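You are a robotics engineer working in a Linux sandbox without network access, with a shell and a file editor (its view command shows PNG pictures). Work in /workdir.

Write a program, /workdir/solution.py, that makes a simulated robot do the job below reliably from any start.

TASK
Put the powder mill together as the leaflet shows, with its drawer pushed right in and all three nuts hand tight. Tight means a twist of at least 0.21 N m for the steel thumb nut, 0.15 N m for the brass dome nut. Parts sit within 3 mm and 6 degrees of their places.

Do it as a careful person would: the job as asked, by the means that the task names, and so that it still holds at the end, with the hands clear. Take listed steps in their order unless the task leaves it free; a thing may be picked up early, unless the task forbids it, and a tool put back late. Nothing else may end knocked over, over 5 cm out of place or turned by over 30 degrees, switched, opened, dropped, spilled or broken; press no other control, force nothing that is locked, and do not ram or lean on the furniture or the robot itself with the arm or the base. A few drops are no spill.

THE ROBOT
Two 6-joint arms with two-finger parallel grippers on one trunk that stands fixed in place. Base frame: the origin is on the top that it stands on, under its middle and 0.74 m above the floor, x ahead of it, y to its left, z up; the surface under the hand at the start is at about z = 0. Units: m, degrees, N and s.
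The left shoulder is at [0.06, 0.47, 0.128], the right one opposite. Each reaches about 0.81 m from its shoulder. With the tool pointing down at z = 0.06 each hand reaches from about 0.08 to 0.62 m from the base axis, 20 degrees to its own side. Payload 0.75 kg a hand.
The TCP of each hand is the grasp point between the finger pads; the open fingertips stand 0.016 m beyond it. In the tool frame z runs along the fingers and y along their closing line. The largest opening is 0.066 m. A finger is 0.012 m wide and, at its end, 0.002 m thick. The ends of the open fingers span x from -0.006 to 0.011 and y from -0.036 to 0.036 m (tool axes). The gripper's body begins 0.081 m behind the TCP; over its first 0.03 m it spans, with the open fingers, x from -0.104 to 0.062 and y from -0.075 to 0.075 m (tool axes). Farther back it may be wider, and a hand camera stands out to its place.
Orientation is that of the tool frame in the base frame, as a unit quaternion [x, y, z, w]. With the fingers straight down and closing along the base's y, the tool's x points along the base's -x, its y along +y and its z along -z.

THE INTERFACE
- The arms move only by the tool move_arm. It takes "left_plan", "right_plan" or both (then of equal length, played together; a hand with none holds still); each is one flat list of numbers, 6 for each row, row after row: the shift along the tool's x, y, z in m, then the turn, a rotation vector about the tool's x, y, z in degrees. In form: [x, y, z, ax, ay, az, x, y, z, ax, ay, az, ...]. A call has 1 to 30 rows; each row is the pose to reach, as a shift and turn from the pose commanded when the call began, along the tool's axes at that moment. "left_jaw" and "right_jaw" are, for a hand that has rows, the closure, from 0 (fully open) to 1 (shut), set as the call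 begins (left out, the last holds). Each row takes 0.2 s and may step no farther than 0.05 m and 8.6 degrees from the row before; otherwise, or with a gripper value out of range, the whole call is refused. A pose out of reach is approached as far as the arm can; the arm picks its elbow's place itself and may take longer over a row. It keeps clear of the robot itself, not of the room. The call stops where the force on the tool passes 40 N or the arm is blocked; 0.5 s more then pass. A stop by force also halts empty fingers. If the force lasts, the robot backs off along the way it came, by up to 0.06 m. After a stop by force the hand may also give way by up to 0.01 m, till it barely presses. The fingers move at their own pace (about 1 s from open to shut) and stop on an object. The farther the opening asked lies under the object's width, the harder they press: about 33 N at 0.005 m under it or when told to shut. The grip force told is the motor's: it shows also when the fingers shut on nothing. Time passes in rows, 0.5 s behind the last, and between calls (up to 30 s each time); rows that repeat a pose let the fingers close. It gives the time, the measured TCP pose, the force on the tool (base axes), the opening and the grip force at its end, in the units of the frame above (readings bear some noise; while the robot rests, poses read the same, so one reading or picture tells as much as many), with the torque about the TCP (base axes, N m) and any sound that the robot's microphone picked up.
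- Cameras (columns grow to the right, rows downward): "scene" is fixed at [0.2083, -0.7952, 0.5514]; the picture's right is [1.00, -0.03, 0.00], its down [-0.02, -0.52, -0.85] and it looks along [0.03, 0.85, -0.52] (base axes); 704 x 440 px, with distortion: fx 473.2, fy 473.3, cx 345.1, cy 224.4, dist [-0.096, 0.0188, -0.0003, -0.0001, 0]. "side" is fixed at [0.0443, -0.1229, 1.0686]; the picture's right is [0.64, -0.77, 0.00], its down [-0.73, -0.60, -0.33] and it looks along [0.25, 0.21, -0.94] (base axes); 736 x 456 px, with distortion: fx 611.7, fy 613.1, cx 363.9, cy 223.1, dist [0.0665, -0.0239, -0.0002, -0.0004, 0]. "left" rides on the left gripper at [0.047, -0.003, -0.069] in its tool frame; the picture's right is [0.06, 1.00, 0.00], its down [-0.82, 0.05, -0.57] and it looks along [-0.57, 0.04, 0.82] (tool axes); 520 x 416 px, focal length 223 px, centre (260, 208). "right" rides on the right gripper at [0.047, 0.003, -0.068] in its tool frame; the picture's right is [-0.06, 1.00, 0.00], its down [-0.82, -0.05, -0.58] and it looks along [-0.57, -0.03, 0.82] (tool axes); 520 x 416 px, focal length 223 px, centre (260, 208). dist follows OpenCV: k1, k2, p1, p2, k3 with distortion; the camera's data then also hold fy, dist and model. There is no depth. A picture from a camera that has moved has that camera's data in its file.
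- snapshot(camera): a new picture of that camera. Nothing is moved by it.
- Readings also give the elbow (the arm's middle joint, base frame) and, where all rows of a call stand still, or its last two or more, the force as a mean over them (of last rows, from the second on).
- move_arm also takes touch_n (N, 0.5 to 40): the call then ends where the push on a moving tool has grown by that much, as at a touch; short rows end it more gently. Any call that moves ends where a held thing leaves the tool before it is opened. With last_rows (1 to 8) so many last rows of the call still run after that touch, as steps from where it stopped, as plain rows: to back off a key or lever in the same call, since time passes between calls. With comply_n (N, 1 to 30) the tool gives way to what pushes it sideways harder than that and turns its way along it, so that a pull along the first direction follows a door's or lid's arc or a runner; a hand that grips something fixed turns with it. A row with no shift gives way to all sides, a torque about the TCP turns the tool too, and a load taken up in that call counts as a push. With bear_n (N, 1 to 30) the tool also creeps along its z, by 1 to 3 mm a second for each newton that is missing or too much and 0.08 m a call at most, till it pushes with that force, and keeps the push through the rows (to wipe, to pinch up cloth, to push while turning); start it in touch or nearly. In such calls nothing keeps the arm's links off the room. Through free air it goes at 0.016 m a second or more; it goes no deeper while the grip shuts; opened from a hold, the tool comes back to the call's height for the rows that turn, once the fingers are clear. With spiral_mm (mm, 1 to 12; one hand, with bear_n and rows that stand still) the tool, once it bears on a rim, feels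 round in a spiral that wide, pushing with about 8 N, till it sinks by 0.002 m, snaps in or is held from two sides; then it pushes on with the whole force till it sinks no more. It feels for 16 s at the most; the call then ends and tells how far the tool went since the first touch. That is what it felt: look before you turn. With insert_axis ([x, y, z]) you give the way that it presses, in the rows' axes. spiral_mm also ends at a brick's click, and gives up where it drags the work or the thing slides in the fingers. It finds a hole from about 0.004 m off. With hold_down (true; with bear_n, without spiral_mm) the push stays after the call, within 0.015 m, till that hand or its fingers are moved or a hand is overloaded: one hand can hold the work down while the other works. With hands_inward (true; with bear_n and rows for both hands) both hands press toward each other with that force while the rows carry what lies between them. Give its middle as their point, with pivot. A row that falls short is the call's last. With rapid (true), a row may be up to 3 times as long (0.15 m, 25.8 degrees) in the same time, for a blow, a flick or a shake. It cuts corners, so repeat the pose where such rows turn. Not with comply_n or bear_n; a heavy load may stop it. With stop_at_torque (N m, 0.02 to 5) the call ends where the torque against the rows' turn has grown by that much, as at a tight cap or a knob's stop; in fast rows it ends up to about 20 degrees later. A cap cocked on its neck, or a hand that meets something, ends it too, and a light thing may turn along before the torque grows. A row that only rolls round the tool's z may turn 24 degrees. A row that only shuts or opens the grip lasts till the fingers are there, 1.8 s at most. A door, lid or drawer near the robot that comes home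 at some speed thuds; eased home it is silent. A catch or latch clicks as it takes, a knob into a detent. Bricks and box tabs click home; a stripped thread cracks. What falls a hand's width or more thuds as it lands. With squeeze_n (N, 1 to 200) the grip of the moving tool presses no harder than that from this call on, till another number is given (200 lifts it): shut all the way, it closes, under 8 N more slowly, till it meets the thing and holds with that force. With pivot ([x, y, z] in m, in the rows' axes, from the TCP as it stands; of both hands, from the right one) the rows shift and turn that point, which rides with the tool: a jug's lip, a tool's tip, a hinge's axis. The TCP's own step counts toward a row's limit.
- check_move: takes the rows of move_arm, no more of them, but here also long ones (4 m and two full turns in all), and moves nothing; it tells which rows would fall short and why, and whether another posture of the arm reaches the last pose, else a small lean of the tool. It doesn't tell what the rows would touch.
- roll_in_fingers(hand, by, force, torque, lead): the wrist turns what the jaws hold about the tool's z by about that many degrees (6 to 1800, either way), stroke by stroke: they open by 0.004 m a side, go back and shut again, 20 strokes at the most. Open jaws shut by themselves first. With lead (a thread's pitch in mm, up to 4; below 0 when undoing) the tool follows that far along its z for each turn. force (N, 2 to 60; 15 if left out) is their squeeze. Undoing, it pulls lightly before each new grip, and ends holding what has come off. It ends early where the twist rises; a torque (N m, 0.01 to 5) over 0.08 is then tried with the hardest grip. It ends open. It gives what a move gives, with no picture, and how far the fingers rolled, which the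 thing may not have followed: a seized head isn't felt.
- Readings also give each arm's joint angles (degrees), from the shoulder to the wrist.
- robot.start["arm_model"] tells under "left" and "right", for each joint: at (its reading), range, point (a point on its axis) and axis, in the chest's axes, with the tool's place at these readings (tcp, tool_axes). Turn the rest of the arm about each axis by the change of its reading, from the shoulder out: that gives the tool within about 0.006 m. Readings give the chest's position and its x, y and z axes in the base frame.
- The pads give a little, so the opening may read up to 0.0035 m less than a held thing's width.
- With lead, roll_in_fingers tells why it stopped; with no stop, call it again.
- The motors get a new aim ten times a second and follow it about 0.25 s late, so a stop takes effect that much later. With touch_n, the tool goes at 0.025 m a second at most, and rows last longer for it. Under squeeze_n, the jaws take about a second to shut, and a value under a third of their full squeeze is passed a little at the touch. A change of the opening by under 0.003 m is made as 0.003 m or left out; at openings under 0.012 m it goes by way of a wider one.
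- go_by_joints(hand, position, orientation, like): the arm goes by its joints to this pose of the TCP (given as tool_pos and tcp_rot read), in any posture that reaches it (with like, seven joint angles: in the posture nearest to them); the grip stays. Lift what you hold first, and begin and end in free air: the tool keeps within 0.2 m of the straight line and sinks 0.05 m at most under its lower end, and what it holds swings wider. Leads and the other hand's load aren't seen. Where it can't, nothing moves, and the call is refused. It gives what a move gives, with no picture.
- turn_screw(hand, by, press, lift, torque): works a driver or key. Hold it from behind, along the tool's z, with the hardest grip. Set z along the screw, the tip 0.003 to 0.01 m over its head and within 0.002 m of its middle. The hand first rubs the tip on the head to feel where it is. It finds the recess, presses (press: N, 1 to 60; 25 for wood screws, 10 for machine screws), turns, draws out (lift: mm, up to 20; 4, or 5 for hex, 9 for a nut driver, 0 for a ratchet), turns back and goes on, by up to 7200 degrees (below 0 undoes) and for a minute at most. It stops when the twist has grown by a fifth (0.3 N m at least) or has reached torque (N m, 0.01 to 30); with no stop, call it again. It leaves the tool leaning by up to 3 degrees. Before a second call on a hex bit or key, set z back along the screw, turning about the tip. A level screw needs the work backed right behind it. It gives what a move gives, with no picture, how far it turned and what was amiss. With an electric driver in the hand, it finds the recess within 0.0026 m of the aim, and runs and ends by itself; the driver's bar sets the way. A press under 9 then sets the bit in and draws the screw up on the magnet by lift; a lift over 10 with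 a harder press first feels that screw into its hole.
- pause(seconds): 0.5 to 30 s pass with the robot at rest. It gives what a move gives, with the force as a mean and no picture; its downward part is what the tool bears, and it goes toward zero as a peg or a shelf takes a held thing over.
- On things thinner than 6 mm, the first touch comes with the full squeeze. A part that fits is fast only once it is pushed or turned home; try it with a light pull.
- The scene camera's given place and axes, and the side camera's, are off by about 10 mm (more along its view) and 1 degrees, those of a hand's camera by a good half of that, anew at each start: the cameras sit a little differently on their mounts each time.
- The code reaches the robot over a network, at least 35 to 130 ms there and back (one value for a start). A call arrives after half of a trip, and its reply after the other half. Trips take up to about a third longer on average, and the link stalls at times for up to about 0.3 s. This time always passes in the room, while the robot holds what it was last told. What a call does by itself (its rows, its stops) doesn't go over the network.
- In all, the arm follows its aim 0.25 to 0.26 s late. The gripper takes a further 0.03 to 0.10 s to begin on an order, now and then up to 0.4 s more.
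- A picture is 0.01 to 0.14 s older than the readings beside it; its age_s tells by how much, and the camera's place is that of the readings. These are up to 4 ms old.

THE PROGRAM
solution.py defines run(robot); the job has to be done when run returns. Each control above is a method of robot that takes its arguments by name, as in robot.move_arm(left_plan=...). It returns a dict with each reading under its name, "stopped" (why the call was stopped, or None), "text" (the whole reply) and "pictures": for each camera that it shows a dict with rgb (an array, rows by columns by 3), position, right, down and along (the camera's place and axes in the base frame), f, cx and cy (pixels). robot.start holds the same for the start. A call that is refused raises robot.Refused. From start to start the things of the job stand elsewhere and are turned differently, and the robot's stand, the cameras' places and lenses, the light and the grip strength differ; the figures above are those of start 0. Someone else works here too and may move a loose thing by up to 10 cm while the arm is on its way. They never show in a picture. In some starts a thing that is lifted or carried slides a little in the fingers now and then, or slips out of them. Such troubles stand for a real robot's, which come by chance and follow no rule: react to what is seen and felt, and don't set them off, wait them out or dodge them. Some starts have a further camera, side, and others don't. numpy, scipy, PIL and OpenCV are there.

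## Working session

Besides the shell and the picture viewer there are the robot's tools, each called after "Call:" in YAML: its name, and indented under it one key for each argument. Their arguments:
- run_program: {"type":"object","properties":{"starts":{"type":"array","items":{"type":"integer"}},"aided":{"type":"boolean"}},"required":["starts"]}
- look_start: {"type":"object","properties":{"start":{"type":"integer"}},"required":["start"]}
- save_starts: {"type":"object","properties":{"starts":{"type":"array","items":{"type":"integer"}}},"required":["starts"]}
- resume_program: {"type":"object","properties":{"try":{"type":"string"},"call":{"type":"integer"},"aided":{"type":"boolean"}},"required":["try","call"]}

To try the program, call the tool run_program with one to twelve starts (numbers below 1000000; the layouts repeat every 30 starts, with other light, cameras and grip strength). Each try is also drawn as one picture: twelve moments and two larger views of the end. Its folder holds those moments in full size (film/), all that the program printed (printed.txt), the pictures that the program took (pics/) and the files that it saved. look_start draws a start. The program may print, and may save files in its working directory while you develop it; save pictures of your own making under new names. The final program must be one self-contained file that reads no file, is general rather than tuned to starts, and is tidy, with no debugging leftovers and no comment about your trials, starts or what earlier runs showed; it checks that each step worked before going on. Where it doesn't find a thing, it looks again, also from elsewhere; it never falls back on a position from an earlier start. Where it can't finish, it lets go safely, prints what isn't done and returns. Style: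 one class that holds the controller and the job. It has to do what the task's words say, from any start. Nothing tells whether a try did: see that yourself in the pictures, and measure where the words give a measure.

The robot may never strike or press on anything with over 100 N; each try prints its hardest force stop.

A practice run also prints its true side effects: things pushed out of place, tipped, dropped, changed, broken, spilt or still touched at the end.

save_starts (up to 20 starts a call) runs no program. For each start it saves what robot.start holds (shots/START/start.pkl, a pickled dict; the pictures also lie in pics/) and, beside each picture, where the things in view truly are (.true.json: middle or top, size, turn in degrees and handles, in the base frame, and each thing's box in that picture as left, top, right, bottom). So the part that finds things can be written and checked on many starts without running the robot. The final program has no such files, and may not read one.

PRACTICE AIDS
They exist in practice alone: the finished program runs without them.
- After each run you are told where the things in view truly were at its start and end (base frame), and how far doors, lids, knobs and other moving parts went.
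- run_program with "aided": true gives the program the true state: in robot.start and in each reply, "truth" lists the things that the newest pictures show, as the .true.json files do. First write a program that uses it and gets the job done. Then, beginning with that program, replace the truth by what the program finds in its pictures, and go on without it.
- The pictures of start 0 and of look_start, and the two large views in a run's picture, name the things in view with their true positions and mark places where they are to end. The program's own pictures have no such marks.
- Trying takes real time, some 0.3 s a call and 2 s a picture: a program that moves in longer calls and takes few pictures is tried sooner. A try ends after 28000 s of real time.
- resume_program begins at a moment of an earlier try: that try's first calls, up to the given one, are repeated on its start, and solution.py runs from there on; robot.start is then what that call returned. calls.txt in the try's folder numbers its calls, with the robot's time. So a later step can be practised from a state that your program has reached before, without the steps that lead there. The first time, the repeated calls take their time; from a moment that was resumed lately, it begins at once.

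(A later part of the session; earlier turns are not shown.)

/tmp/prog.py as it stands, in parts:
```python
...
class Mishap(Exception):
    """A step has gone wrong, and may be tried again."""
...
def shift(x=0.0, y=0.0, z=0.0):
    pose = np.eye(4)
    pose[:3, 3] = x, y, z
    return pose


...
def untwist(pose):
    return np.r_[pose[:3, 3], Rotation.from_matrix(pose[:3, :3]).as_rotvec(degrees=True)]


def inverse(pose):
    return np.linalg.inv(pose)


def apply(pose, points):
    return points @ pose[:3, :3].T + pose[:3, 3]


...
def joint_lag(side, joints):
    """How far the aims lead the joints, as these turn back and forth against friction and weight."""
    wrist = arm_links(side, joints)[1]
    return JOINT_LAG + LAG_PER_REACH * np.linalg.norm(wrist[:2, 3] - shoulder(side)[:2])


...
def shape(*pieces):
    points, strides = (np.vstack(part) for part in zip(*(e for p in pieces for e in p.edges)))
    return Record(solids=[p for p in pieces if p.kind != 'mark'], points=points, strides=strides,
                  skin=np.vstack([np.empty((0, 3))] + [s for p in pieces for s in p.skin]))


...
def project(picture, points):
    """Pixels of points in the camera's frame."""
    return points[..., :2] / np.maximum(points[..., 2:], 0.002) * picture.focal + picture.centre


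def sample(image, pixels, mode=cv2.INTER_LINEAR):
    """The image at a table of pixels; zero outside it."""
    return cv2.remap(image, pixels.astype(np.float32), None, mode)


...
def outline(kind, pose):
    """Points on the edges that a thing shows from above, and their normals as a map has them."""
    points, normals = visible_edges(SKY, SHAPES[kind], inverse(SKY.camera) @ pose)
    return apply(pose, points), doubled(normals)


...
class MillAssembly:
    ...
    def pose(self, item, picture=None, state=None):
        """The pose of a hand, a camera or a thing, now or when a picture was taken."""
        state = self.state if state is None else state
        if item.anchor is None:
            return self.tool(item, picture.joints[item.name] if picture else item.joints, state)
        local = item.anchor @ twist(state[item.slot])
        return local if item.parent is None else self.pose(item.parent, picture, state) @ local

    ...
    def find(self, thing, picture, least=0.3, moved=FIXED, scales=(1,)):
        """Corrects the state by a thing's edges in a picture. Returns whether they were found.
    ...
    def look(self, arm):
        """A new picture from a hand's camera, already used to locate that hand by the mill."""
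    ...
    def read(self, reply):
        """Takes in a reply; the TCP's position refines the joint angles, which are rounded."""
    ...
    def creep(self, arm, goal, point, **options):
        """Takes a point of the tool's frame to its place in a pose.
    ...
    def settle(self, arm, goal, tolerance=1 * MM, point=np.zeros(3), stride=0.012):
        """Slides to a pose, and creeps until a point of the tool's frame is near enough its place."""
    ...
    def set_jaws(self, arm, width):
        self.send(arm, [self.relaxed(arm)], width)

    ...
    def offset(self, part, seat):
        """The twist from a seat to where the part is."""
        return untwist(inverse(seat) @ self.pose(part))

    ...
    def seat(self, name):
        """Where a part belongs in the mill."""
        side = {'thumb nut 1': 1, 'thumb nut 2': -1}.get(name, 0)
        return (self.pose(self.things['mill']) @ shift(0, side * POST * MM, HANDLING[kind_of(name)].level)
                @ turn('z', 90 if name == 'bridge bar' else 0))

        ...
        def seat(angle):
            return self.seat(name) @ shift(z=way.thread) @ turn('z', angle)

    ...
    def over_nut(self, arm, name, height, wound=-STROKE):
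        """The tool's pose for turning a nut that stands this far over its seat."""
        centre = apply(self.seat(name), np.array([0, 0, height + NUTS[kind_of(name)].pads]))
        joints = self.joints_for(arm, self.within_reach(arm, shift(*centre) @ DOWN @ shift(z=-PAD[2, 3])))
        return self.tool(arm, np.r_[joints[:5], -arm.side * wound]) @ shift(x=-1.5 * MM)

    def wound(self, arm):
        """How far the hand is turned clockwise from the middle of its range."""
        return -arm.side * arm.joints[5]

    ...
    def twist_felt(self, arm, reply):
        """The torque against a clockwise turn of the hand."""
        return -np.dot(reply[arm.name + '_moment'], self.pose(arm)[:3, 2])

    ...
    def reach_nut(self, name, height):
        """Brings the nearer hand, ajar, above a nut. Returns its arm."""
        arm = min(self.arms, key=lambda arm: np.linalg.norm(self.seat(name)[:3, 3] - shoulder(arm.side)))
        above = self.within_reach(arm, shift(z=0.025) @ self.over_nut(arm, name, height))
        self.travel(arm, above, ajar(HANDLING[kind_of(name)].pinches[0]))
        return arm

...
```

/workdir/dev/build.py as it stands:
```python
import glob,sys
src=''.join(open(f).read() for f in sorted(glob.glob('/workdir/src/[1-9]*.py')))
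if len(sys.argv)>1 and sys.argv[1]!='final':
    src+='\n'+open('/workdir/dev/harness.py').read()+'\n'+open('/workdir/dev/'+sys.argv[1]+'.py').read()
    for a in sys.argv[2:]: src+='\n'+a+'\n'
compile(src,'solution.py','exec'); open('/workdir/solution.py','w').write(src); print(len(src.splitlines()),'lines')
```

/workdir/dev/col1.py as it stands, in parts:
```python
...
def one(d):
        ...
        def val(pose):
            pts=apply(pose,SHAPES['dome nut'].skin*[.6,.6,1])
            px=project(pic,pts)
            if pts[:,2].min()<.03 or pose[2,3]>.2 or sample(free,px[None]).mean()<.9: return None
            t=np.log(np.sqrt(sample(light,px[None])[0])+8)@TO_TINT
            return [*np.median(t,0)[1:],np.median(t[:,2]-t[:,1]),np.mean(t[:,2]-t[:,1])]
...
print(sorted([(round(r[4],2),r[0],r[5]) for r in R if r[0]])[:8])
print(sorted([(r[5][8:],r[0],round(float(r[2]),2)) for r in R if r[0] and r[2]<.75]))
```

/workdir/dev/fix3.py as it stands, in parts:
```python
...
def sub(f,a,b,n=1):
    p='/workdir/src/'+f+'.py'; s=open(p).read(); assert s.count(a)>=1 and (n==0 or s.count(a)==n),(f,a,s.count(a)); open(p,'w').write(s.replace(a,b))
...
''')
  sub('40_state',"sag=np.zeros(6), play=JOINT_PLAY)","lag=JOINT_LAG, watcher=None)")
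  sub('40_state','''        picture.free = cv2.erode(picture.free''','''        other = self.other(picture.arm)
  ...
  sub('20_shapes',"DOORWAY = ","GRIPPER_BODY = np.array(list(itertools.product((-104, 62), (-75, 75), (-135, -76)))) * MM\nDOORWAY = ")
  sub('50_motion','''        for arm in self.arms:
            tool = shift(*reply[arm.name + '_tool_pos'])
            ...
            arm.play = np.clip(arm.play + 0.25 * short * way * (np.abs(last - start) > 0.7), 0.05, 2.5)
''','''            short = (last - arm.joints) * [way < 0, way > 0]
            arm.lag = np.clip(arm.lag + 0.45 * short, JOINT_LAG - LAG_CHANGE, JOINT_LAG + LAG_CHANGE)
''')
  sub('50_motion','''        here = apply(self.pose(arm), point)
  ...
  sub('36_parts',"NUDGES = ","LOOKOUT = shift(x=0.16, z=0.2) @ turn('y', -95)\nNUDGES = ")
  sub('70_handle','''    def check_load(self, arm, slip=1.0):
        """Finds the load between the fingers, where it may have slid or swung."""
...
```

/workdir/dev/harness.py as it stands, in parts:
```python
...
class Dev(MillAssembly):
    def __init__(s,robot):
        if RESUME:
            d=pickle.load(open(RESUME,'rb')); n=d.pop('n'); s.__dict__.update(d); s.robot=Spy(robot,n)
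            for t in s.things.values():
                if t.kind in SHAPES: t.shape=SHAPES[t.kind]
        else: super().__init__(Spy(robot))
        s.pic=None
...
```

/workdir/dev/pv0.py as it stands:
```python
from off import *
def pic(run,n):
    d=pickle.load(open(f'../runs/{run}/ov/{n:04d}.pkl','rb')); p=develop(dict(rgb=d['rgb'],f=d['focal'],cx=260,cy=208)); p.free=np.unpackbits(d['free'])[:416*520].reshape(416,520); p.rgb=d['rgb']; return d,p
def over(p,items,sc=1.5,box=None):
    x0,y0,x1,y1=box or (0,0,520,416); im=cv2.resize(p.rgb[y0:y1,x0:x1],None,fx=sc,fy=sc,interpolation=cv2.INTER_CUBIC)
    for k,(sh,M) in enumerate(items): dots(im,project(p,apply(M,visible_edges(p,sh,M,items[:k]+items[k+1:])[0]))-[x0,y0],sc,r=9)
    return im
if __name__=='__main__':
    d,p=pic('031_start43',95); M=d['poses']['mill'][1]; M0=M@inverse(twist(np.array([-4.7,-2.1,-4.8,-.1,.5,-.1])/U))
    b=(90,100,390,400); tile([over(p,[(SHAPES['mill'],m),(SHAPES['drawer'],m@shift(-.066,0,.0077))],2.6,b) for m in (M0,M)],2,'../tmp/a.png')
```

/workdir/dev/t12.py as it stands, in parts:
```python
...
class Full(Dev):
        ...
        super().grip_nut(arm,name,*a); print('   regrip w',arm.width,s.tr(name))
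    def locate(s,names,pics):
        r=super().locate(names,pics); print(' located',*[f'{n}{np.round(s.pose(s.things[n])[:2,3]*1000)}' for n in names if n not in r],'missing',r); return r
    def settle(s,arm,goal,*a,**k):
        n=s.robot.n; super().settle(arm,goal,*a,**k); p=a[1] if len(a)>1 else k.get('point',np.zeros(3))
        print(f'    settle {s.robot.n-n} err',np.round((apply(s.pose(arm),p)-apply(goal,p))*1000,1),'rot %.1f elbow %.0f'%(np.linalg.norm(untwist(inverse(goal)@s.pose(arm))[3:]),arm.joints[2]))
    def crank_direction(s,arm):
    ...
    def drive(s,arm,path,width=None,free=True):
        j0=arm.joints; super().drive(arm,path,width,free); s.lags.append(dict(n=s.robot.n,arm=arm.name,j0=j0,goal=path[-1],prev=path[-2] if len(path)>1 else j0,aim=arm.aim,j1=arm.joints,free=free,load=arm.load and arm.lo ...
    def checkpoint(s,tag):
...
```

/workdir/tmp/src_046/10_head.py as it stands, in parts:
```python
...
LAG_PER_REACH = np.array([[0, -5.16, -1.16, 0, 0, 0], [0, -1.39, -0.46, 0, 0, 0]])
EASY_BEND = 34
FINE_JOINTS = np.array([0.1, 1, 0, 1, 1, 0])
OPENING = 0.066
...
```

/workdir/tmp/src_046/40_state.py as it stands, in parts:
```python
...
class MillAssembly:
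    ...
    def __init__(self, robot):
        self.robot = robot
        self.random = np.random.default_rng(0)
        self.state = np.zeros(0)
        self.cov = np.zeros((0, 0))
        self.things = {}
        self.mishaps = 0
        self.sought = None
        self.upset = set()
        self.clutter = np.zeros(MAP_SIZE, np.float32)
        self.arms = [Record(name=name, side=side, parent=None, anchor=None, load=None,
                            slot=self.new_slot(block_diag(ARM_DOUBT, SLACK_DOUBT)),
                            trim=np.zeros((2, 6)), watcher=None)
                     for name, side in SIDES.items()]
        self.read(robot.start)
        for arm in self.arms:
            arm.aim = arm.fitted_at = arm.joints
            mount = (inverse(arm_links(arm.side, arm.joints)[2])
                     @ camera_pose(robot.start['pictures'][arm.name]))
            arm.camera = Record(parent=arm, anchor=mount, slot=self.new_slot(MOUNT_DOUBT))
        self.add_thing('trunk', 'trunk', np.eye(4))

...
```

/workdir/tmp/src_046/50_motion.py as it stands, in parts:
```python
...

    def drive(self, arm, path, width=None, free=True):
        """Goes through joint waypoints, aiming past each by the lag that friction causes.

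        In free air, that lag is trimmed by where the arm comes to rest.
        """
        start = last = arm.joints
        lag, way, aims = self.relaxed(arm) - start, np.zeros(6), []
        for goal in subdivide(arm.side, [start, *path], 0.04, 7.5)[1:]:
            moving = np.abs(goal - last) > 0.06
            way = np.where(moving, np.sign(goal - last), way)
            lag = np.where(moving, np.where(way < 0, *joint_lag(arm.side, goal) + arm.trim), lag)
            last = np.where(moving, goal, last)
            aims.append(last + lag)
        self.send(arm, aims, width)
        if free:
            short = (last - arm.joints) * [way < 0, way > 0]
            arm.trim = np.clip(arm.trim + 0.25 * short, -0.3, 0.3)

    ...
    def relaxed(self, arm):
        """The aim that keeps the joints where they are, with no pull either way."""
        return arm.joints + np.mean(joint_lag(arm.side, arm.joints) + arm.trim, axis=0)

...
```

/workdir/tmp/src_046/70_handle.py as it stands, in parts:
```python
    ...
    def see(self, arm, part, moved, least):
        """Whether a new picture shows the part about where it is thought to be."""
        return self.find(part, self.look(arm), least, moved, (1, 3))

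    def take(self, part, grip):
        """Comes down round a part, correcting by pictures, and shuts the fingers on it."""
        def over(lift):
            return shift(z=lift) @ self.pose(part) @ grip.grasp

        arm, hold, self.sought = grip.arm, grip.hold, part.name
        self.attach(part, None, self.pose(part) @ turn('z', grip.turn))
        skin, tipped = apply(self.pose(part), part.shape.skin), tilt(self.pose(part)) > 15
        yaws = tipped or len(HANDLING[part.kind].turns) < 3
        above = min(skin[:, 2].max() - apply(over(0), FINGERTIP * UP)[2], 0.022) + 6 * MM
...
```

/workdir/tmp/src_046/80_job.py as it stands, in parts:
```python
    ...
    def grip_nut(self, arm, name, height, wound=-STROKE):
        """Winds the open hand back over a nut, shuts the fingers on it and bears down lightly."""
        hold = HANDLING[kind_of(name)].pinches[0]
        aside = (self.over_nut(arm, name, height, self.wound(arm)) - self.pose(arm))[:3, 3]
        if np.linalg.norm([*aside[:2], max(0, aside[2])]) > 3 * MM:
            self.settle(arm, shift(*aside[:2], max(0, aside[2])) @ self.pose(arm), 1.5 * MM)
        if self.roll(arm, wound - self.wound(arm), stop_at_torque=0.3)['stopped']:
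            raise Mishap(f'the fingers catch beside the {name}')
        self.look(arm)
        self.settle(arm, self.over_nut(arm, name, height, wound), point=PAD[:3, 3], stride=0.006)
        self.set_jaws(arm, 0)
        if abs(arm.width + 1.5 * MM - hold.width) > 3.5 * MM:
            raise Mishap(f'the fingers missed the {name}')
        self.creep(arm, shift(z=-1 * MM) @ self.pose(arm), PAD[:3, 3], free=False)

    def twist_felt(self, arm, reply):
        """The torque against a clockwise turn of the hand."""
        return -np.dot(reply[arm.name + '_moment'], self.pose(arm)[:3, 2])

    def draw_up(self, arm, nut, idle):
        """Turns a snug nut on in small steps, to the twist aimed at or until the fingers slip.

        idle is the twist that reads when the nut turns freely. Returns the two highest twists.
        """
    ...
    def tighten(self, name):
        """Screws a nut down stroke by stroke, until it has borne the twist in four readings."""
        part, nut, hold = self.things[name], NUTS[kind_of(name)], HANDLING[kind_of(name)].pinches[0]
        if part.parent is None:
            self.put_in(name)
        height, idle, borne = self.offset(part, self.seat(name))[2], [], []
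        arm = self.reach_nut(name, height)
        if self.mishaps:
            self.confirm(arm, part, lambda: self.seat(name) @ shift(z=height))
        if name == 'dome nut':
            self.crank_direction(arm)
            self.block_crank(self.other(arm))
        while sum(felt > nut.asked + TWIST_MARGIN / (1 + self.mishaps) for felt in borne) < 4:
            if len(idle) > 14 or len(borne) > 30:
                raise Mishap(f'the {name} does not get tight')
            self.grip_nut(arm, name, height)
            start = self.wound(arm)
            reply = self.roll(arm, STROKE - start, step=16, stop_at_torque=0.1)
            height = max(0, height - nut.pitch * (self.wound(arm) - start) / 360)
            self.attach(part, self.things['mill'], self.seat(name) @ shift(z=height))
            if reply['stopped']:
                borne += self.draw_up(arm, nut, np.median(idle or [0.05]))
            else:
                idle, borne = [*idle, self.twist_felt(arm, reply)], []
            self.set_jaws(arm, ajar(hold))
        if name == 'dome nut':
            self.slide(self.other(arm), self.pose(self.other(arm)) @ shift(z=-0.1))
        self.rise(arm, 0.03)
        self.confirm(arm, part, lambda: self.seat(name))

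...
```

```bash
cd /workdir/dev; python - <<'E'
from fix3 import sub
sub('10_head',"EASY_BEND = 34\n","EASY_BEND, STEADY_BEND = 34, 55\n")
sub('40_state',"trim=np.zeros((2, 6)), watcher=None)","trim=np.zeros((2, 6)), elbow_trim=0, watcher=None)")
sub('50_motion','''    def drive(self, arm, path, width=None, free=True):
        """Goes through joint waypoints, aiming past each by the lag that friction causes.

        In free air, that lag is trimmed by where the arm comes to rest.
        """''','''    def lag(self, arm, joints):
        """The lag of an arm's joints, as trimmed so far. A nearly straight elbow strays the most."""
        return joint_lag(arm.side, joints) + arm.trim + np.eye(6)[2] * arm.elbow_trim * (joints[2] < STEADY_BEND)

    def drive(self, arm, path, width=None, free=True):
        """Goes through joint waypoints, aiming past each by the lag that friction causes.

        In free air, that lag is trimmed by where the arm comes to rest.
        """''')
sub('50_motion','''        return joint_lag(arm.side, joints) + arm.trim + np.eye(6)[2] * arm.elbow_trim * (joints[2] < STEADY_BEND)
''','''        stray = arm.elbow_trim * (joints[2] < STEADY_BEND)
        return joint_lag(arm.side, joints) + arm.trim + [0, 0, stray, 0, 0, 0]
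''')
sub('50_motion',"*joint_lag(arm.side, goal) + arm.trim), lag)","*self.lag(arm, goal)), lag)")
sub('50_motion','''            short = (last - arm.joints) * [way < 0, way > 0]
            arm.trim = np.clip(arm.trim + 0.25 * short, -0.3, 0.3)
''','''            short = last - arm.joints
            arm.trim = np.clip(arm.trim + 0.25 * short * [way < 0, way > 0], -0.3, 0.3)
            arm.elbow_trim = np.clip(arm.elbow_trim + 0.5 * short[2], -2.5, 2.5) * (last[2] < STEADY_BEND)
''')
sub('50_motion',"np.mean(joint_lag(arm.side, arm.joints) + arm.trim, axis=0)","self.lag(arm, arm.joints).mean(0)")
sub('70_handle','''        """Whether a new picture shows the part about where it is thought to be."""
        return self.find(part, self.look(arm), least, moved, (1, 3))
''','''        """Whether a new picture shows the part about where it is thought to be.

        The dome nut also has to look yellow, as the crank's hub under it has much the same outline.
        """
        picture = self.look(arm)
        found = self.find(part, picture, least, moved, (1, 3))
        if found and part.kind == 'dome nut':
            core = apply(inverse(picture.camera) @ self.pose(part), part.shape.skin * [0.6, 0.6, 1])
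            _, green, blue = np.median(sample(picture.light, project(picture, core)[None])[0], axis=0)
            return green > 3 * blue
        return found
''')
sub('80_job','''        self.settle(arm, self.over_nut(arm, name, height, wound), point=PAD[:3, 3], stride=0.006)
        self.set_jaws(arm, 0)
        if abs(arm.width + 1.5 * MM - hold.width) > 3.5 * MM:
            raise Mishap(f'the fingers missed the {name}')
        self.creep(arm, shift(z=-1 * MM) @ self.pose(arm), PAD[:3, 3], free=False)
''','''        self.settle(arm, self.over_nut(arm, name, height, wound), point=PAD[:3, 3], stride=0.006)
        self.set_jaws(arm, 0)
        if abs(arm.width + 1.5 * MM - hold.width) > 3.5 * MM:
            raise Mishap(f'the fingers missed the {name}')
        self.sink_back(arm, name, height)
        self.creep(arm, shift(z=-1 * MM) @ self.pose(arm), PAD[:3, 3], free=False)

    def sink_back(self, arm, name, height):
        """Lowers a hand that has risen while it grips a nut, lest it has lifted that off its thread."""
        for _ in range(2):
            way = apply(self.over_nut(arm, name, height, self.wound(arm)) - self.pose(arm), PAD[:3, 3])
            if way[2] < -3 * MM:
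                self.creep(arm, shift(*way) @ self.pose(arm), PAD[:3, 3], free=False)
''')
sub('80_job','''        height, idle, borne = self.offset(part, self.seat(name))[2], [], []
        arm = self.reach_nut(name, height)
''','''        height, idle, borne = self.offset(part, self.seat(name))[2], [], []
        arm, self.sought = self.reach_nut(name, height), name
''')
sub('80_job','''                idle, borne = [*idle, self.twist_felt(arm, reply)], []
''','''                idle, borne = [*idle, self.twist_felt(arm, reply)], []
                if len(idle) == 1:
                    self.sink_back(arm, name, height)
''')
E
sed -i "s/t=np.log(np.sqrt(sample(light,px\[None\])\[0\])+8)@TO_TINT/t=np.log(np.sqrt(np.median(sample(light,px[None])[0],0)))[None]@TO_TINT/" col1.py; python col1.py | cut -c1-200 | head -15
cd ../runs; grep -A60 '===== tighten the dome' 042_start117/log.txt | cut -c1-150
```

```text
0 111
[[-0.11 -0.11 -0.07  0.48  0.82  0.91  0.97]
 [-0.03 -0.03  0.01  0.1   0.26  0.39  0.45]
 [-0.69 -0.69 -0.63 -0.41  0.11  0.28  0.42]
 [-0.69 -0.69 -0.63 -0.41  0.11  0.28  0.42]]
1 1128
[[ 0.19  0.21  0.24  0.3   0.37  0.49  0.83]
 [ 0.13  0.25  1.3   1.56  1.98  2.26  2.4 ]
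 [-0.54 -0.26  1.03  1.26  1.64  1.91  2.08]
 [-0.54 -0.26  1.03  1.26  1.64  1.91  2.08]]
2 247
[[ 0.19  0.2   0.23  0.3   0.36  0.78  0.87]
 [ 0.22  0.29  1.28  1.47  1.71  1.98  2.21]
 [-0.55 -0.5   0.99  1.16  1.43  1.74  1.81]
 [-0.55 -0.5   0.99  1.16  1.43  1.74  1.81]]
===== tighten the dome nut # 626
  #629 fit crank True a=[0.7] d=[-0.4 -0.1  0.  -0.6  1.4 -0.3]
  CRANK -120.4 true [ -2.1  -1.5 158. ] y-121 t2 est [  0.1   0.4 160. ] y-120 t1.6
    settle 1 err [ 0.3 -1.1 -1. ] rot 0.5 elbow 121
    settle 2 err [0.5 0.3 1.4] rot 0.1 elbow 36
   regrip w 0.0238 true [ -2.   0. 185.] y154 t0 est [ -0.   0. 185.] y-105 t0.0
    twist 0.06 wound 159 w 0.0236 tcp [  0.2   1.8 200. ]
    settle 1 err [ 0.9 -0.1 -0.3] rot 0.3 elbow 36
   regrip w 0.0239 true [ -1.   0. 184.] y-172 t0 est [ -0.   0. 184.] y-0 t0.0
    twist 0.06 wound 159 w 0.0236 tcp [ -0.1   1.2 196.8]
    settle 4 err [ 0.2 -1.1 -0.8] rot 0.9 elbow 38
   regrip w 0.0239 true [ -2.   1. 183.] y-139 t1 est [  0.  -0. 183.] y0 t0.0
    twist 0.12 wound 160 w 0.0234 tcp [  1.1   1.  194.2]
    settle 1 err [-0.2 -0.7 -0.5] rot 0.3 elbow 37
    settle 1 err [-0.8 -0.3 -0.5] rot 0.4 elbow 37
   regrip w 0.0239 true [ -2.   0. 183.] y-105 t0 est [  0.    0.  182.1] y0 t0.0
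    twist 0.01 wound 159 w 0.0239 tcp [ -1.6   1.1 193.9]
    settle 1 err [0.2 0.2 0.4] rot 0.4 elbow 36
    settle 1 err [ 0.1 -0.3  1.1] rot 0.9 elbow 37
   regrip w 0.0236 true [ -2.   0. 182.] y-65 t0 est [  0.   -0.  181.1] y0 t0.0
  #672 move_arm {'stopped': 'stopped in row 20 (left hand): the torque grew by the amount asked; the commanded pose is now the measured one'}
    twist 0.02 wound 144 w 0.0236 tcp [  0.8   3.4 197.7]
  DRAWN [0 0] idle 0.06
    settle 2 err [ 0.7 -0.8 -2.2] rot 1.1 elbow 38
    settle 1 err [ 0.  -0.6 -0. ] rot 0.8 elbow 37
   regrip w 0.0236 true [ -2.   0. 181.] y-2 t0 est [  0.   -0.  180.2] y0 t0.0
  #684 move_arm {'stopped': 'stopped in row 20 (left hand): the torque grew by the amount asked; the commanded pose is now the measured one'}
    twist 0.08 wound 144 w 0.0236 tcp [  1.2   3.  193.8]
    twist 0.05 wound 152 w 0.0236 tcp [  0.4   2.8 193.6]
    twist 0.13 wound 158 w 0.0234 tcp [  1.    2.8 193.6]
    twist 0.08 wound 165 w 0.0232 tcp [  0.6   2.6 193.7]
  DRAWN [0.02 0.07] idle 0.06
    settle 1 err [-0.3  0.3 -0.2] rot 0.9 elbow 38
    settle 1 err [ 0.1 -0.4  0.9] rot 0.2 elbow 35
   regrip w 0.0238 true [ -2.   0. 180.] y34 t0 est [  0.    0.  179.3] y0 t0.0
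  #698 move_arm {'stopped': 'stopped in row 9 (left hand): the torque grew by the amount asked; the commanded pose is now the measured one'}
    twist 0.07 wound -37 w 0.0236 tcp [  1.    2.3 194. ]
    twist 0.17 wound -30 w 0.0236 tcp [  0.9   2.2 194. ]
    twist 0.06 wound -23 w 0.0234 tcp [  1.    2.5 193.9]
    twist 0.08 wound -15 w 0.0232 tcp [  0.5   2.2 193.9]
    twist 0.07 wound -9 w 0.0232 tcp [  0.2   2.  193.8]
    twist 0.05 wound -2 w 0.0232 tcp [ -0.1   1.9 193.8]
    twist 0.04 wound 5 w 0.0232 tcp [ -0.2   1.8 193.7]
    twist 0.16 wound 12 w 0.0234 tcp [  0.1   2.1 193.8]
    twist 0.18 wound 19 w 0.0236 tcp [  0.9   2.4 193.8]
    twist 0.10 wound 26 w 0.0236 tcp [  1.    2.9 196.8]
    twist 0.06 wound 33 w 0.0236 tcp [  1.    3.  197.2]
    twist 0.07 wound 40 w 0.0234 tcp [  0.6   3.  197. ]
  DRAWN [0.11 0.12] idle 0.06
    settle 1 err [ 0.   0.3 -0. ] rot 1.3 elbow 34
    settle 1 err [ 0.5  0.7 -0.9] rot 0.2 elbow 37
   regrip w 0.0239 true [ -1.   0. 180.] y-165 t0 est [  0.    0.  178.9] y-0 t0.0
    twist 0.05 wound 159 w 0.0239 tcp [  0.1   1.9 191.4]
    settle 1 err [-0.2 -0.1  0.3] rot 0.3 elbow 37
   regrip w 0.0236 true [ -2.   0. 179.] y-122 t0 est [  0.   0. 178.] y0 t0.0
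  #727 move_arm {'stopped': 'stopped in row 2 (left hand): the torque grew by the amount asked; the commanded pose is now the measured one'}
    twist 0.02 wound -148 w 0.0236 tcp [ -0.4   2.6 196.3]
  DRAWN [0 0] idle 0.06
    settle 1 err [-0.  -0.6 -1.6] rot 0.7 elbow 37
   regrip w 0.0239 true [ -2.   0. 179.] y-133 t0 est [  0.   0. 178.] y0 t0.0
  #737 move_arm {'stopped': 'stopped in row 4 (left hand): the torque grew by the amount asked; the commanded pose is now the measured one'}
```

```bash
cd /workdir/dev; python - <<'E'
from fix3 import sub
sub('80_job','''                if len(idle) == 1:
                    self.sink_back(arm, name, height)
''','''                self.sink_back(arm, name, height)
''')
sub('70_handle',"green > 3 * blue","green > 4 * blue")
sub('80_job','''"""Lowers a hand that has risen while it grips a nut, lest it has lifted that off its thread."""''','''"""Lowers a hand that has risen with a nut in its grip, which may have left its thread."""''')
E
sed -i 's/r\[2\]<.75/.35<r[2]<1.05/' col1.py; python col1.py | tail -1 | cut -c1-600
python - <<'E'
s=open('/workdir/dev/harness.py').read()
s=s.replace("            for t in s.things.values():\n                if t.kind in SHAPES: t.shape=SHAPES[t.kind]\n        else:","            for a in s.arms: a.__dict__.setdefault('elbow_trim',0)\n            for t in s.things.values():\n                if t.kind in SHAPES: t.shape=SHAPES[t.kind]\n        else:")
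open('/workdir/dev/harness.py','w').write(s)
s=open('/workdir/dev/t12.py').read()
s=s.replace("    def locate(","    def sink_back(s,arm,name,h):\n        n=s.robot.n; z=s.pose(arm)[2,3]; super().sink_back(arm,name,h)\n        if s.robot.n>n: print(f'   SINK {s.robot.n-n} by {(z-s.pose(arm)[2,3])*1000:.1f} F',arm.force)\n    def locate(",1).replace("lag=arm.trim))","lag=arm.trim,et=arm.elbow_trim))").replace("'rot %.1f elbow %.0f'%(np.linalg.norm(untwist(inverse(goal)@s.pose(arm))[3:]),arm.joints[2])","'rot %.1f elbow %.0f %.1f'%(np.linalg.norm(untwist(inverse(goal)@s.pose(arm))[3:]),arm.joints[2],arm.elbow_trim)")
open('/workdir/dev/t12.py','w').write(s)
E
python build.py t12 "MAXCALLS=1500"; awk 'length>110' ../src/*.py; cat summ.sh
```

```text
[('043_start158/ov/0566.pkl', 1, 1.03)]
2144 lines
for d in $1_*; do echo "== $d"; awk '/=====/{t=$0; sub(/===== /,"",t); sub(/ #.*/,"",t); gsub(/put in the |tighten the /,"",t); printf "%s", (s? " | " s:""); s=""; n=t} /press left/{if(n!~/drawer/) s=(s?s:n":")" "$3} /DRAWN/{x=$0; sub(/.*DRAWN /,"",x); sub(/ idle.*/,"",x); s=(s?s:"T "n":")" "x} END{print " | " s}' $d/log.txt; done
```

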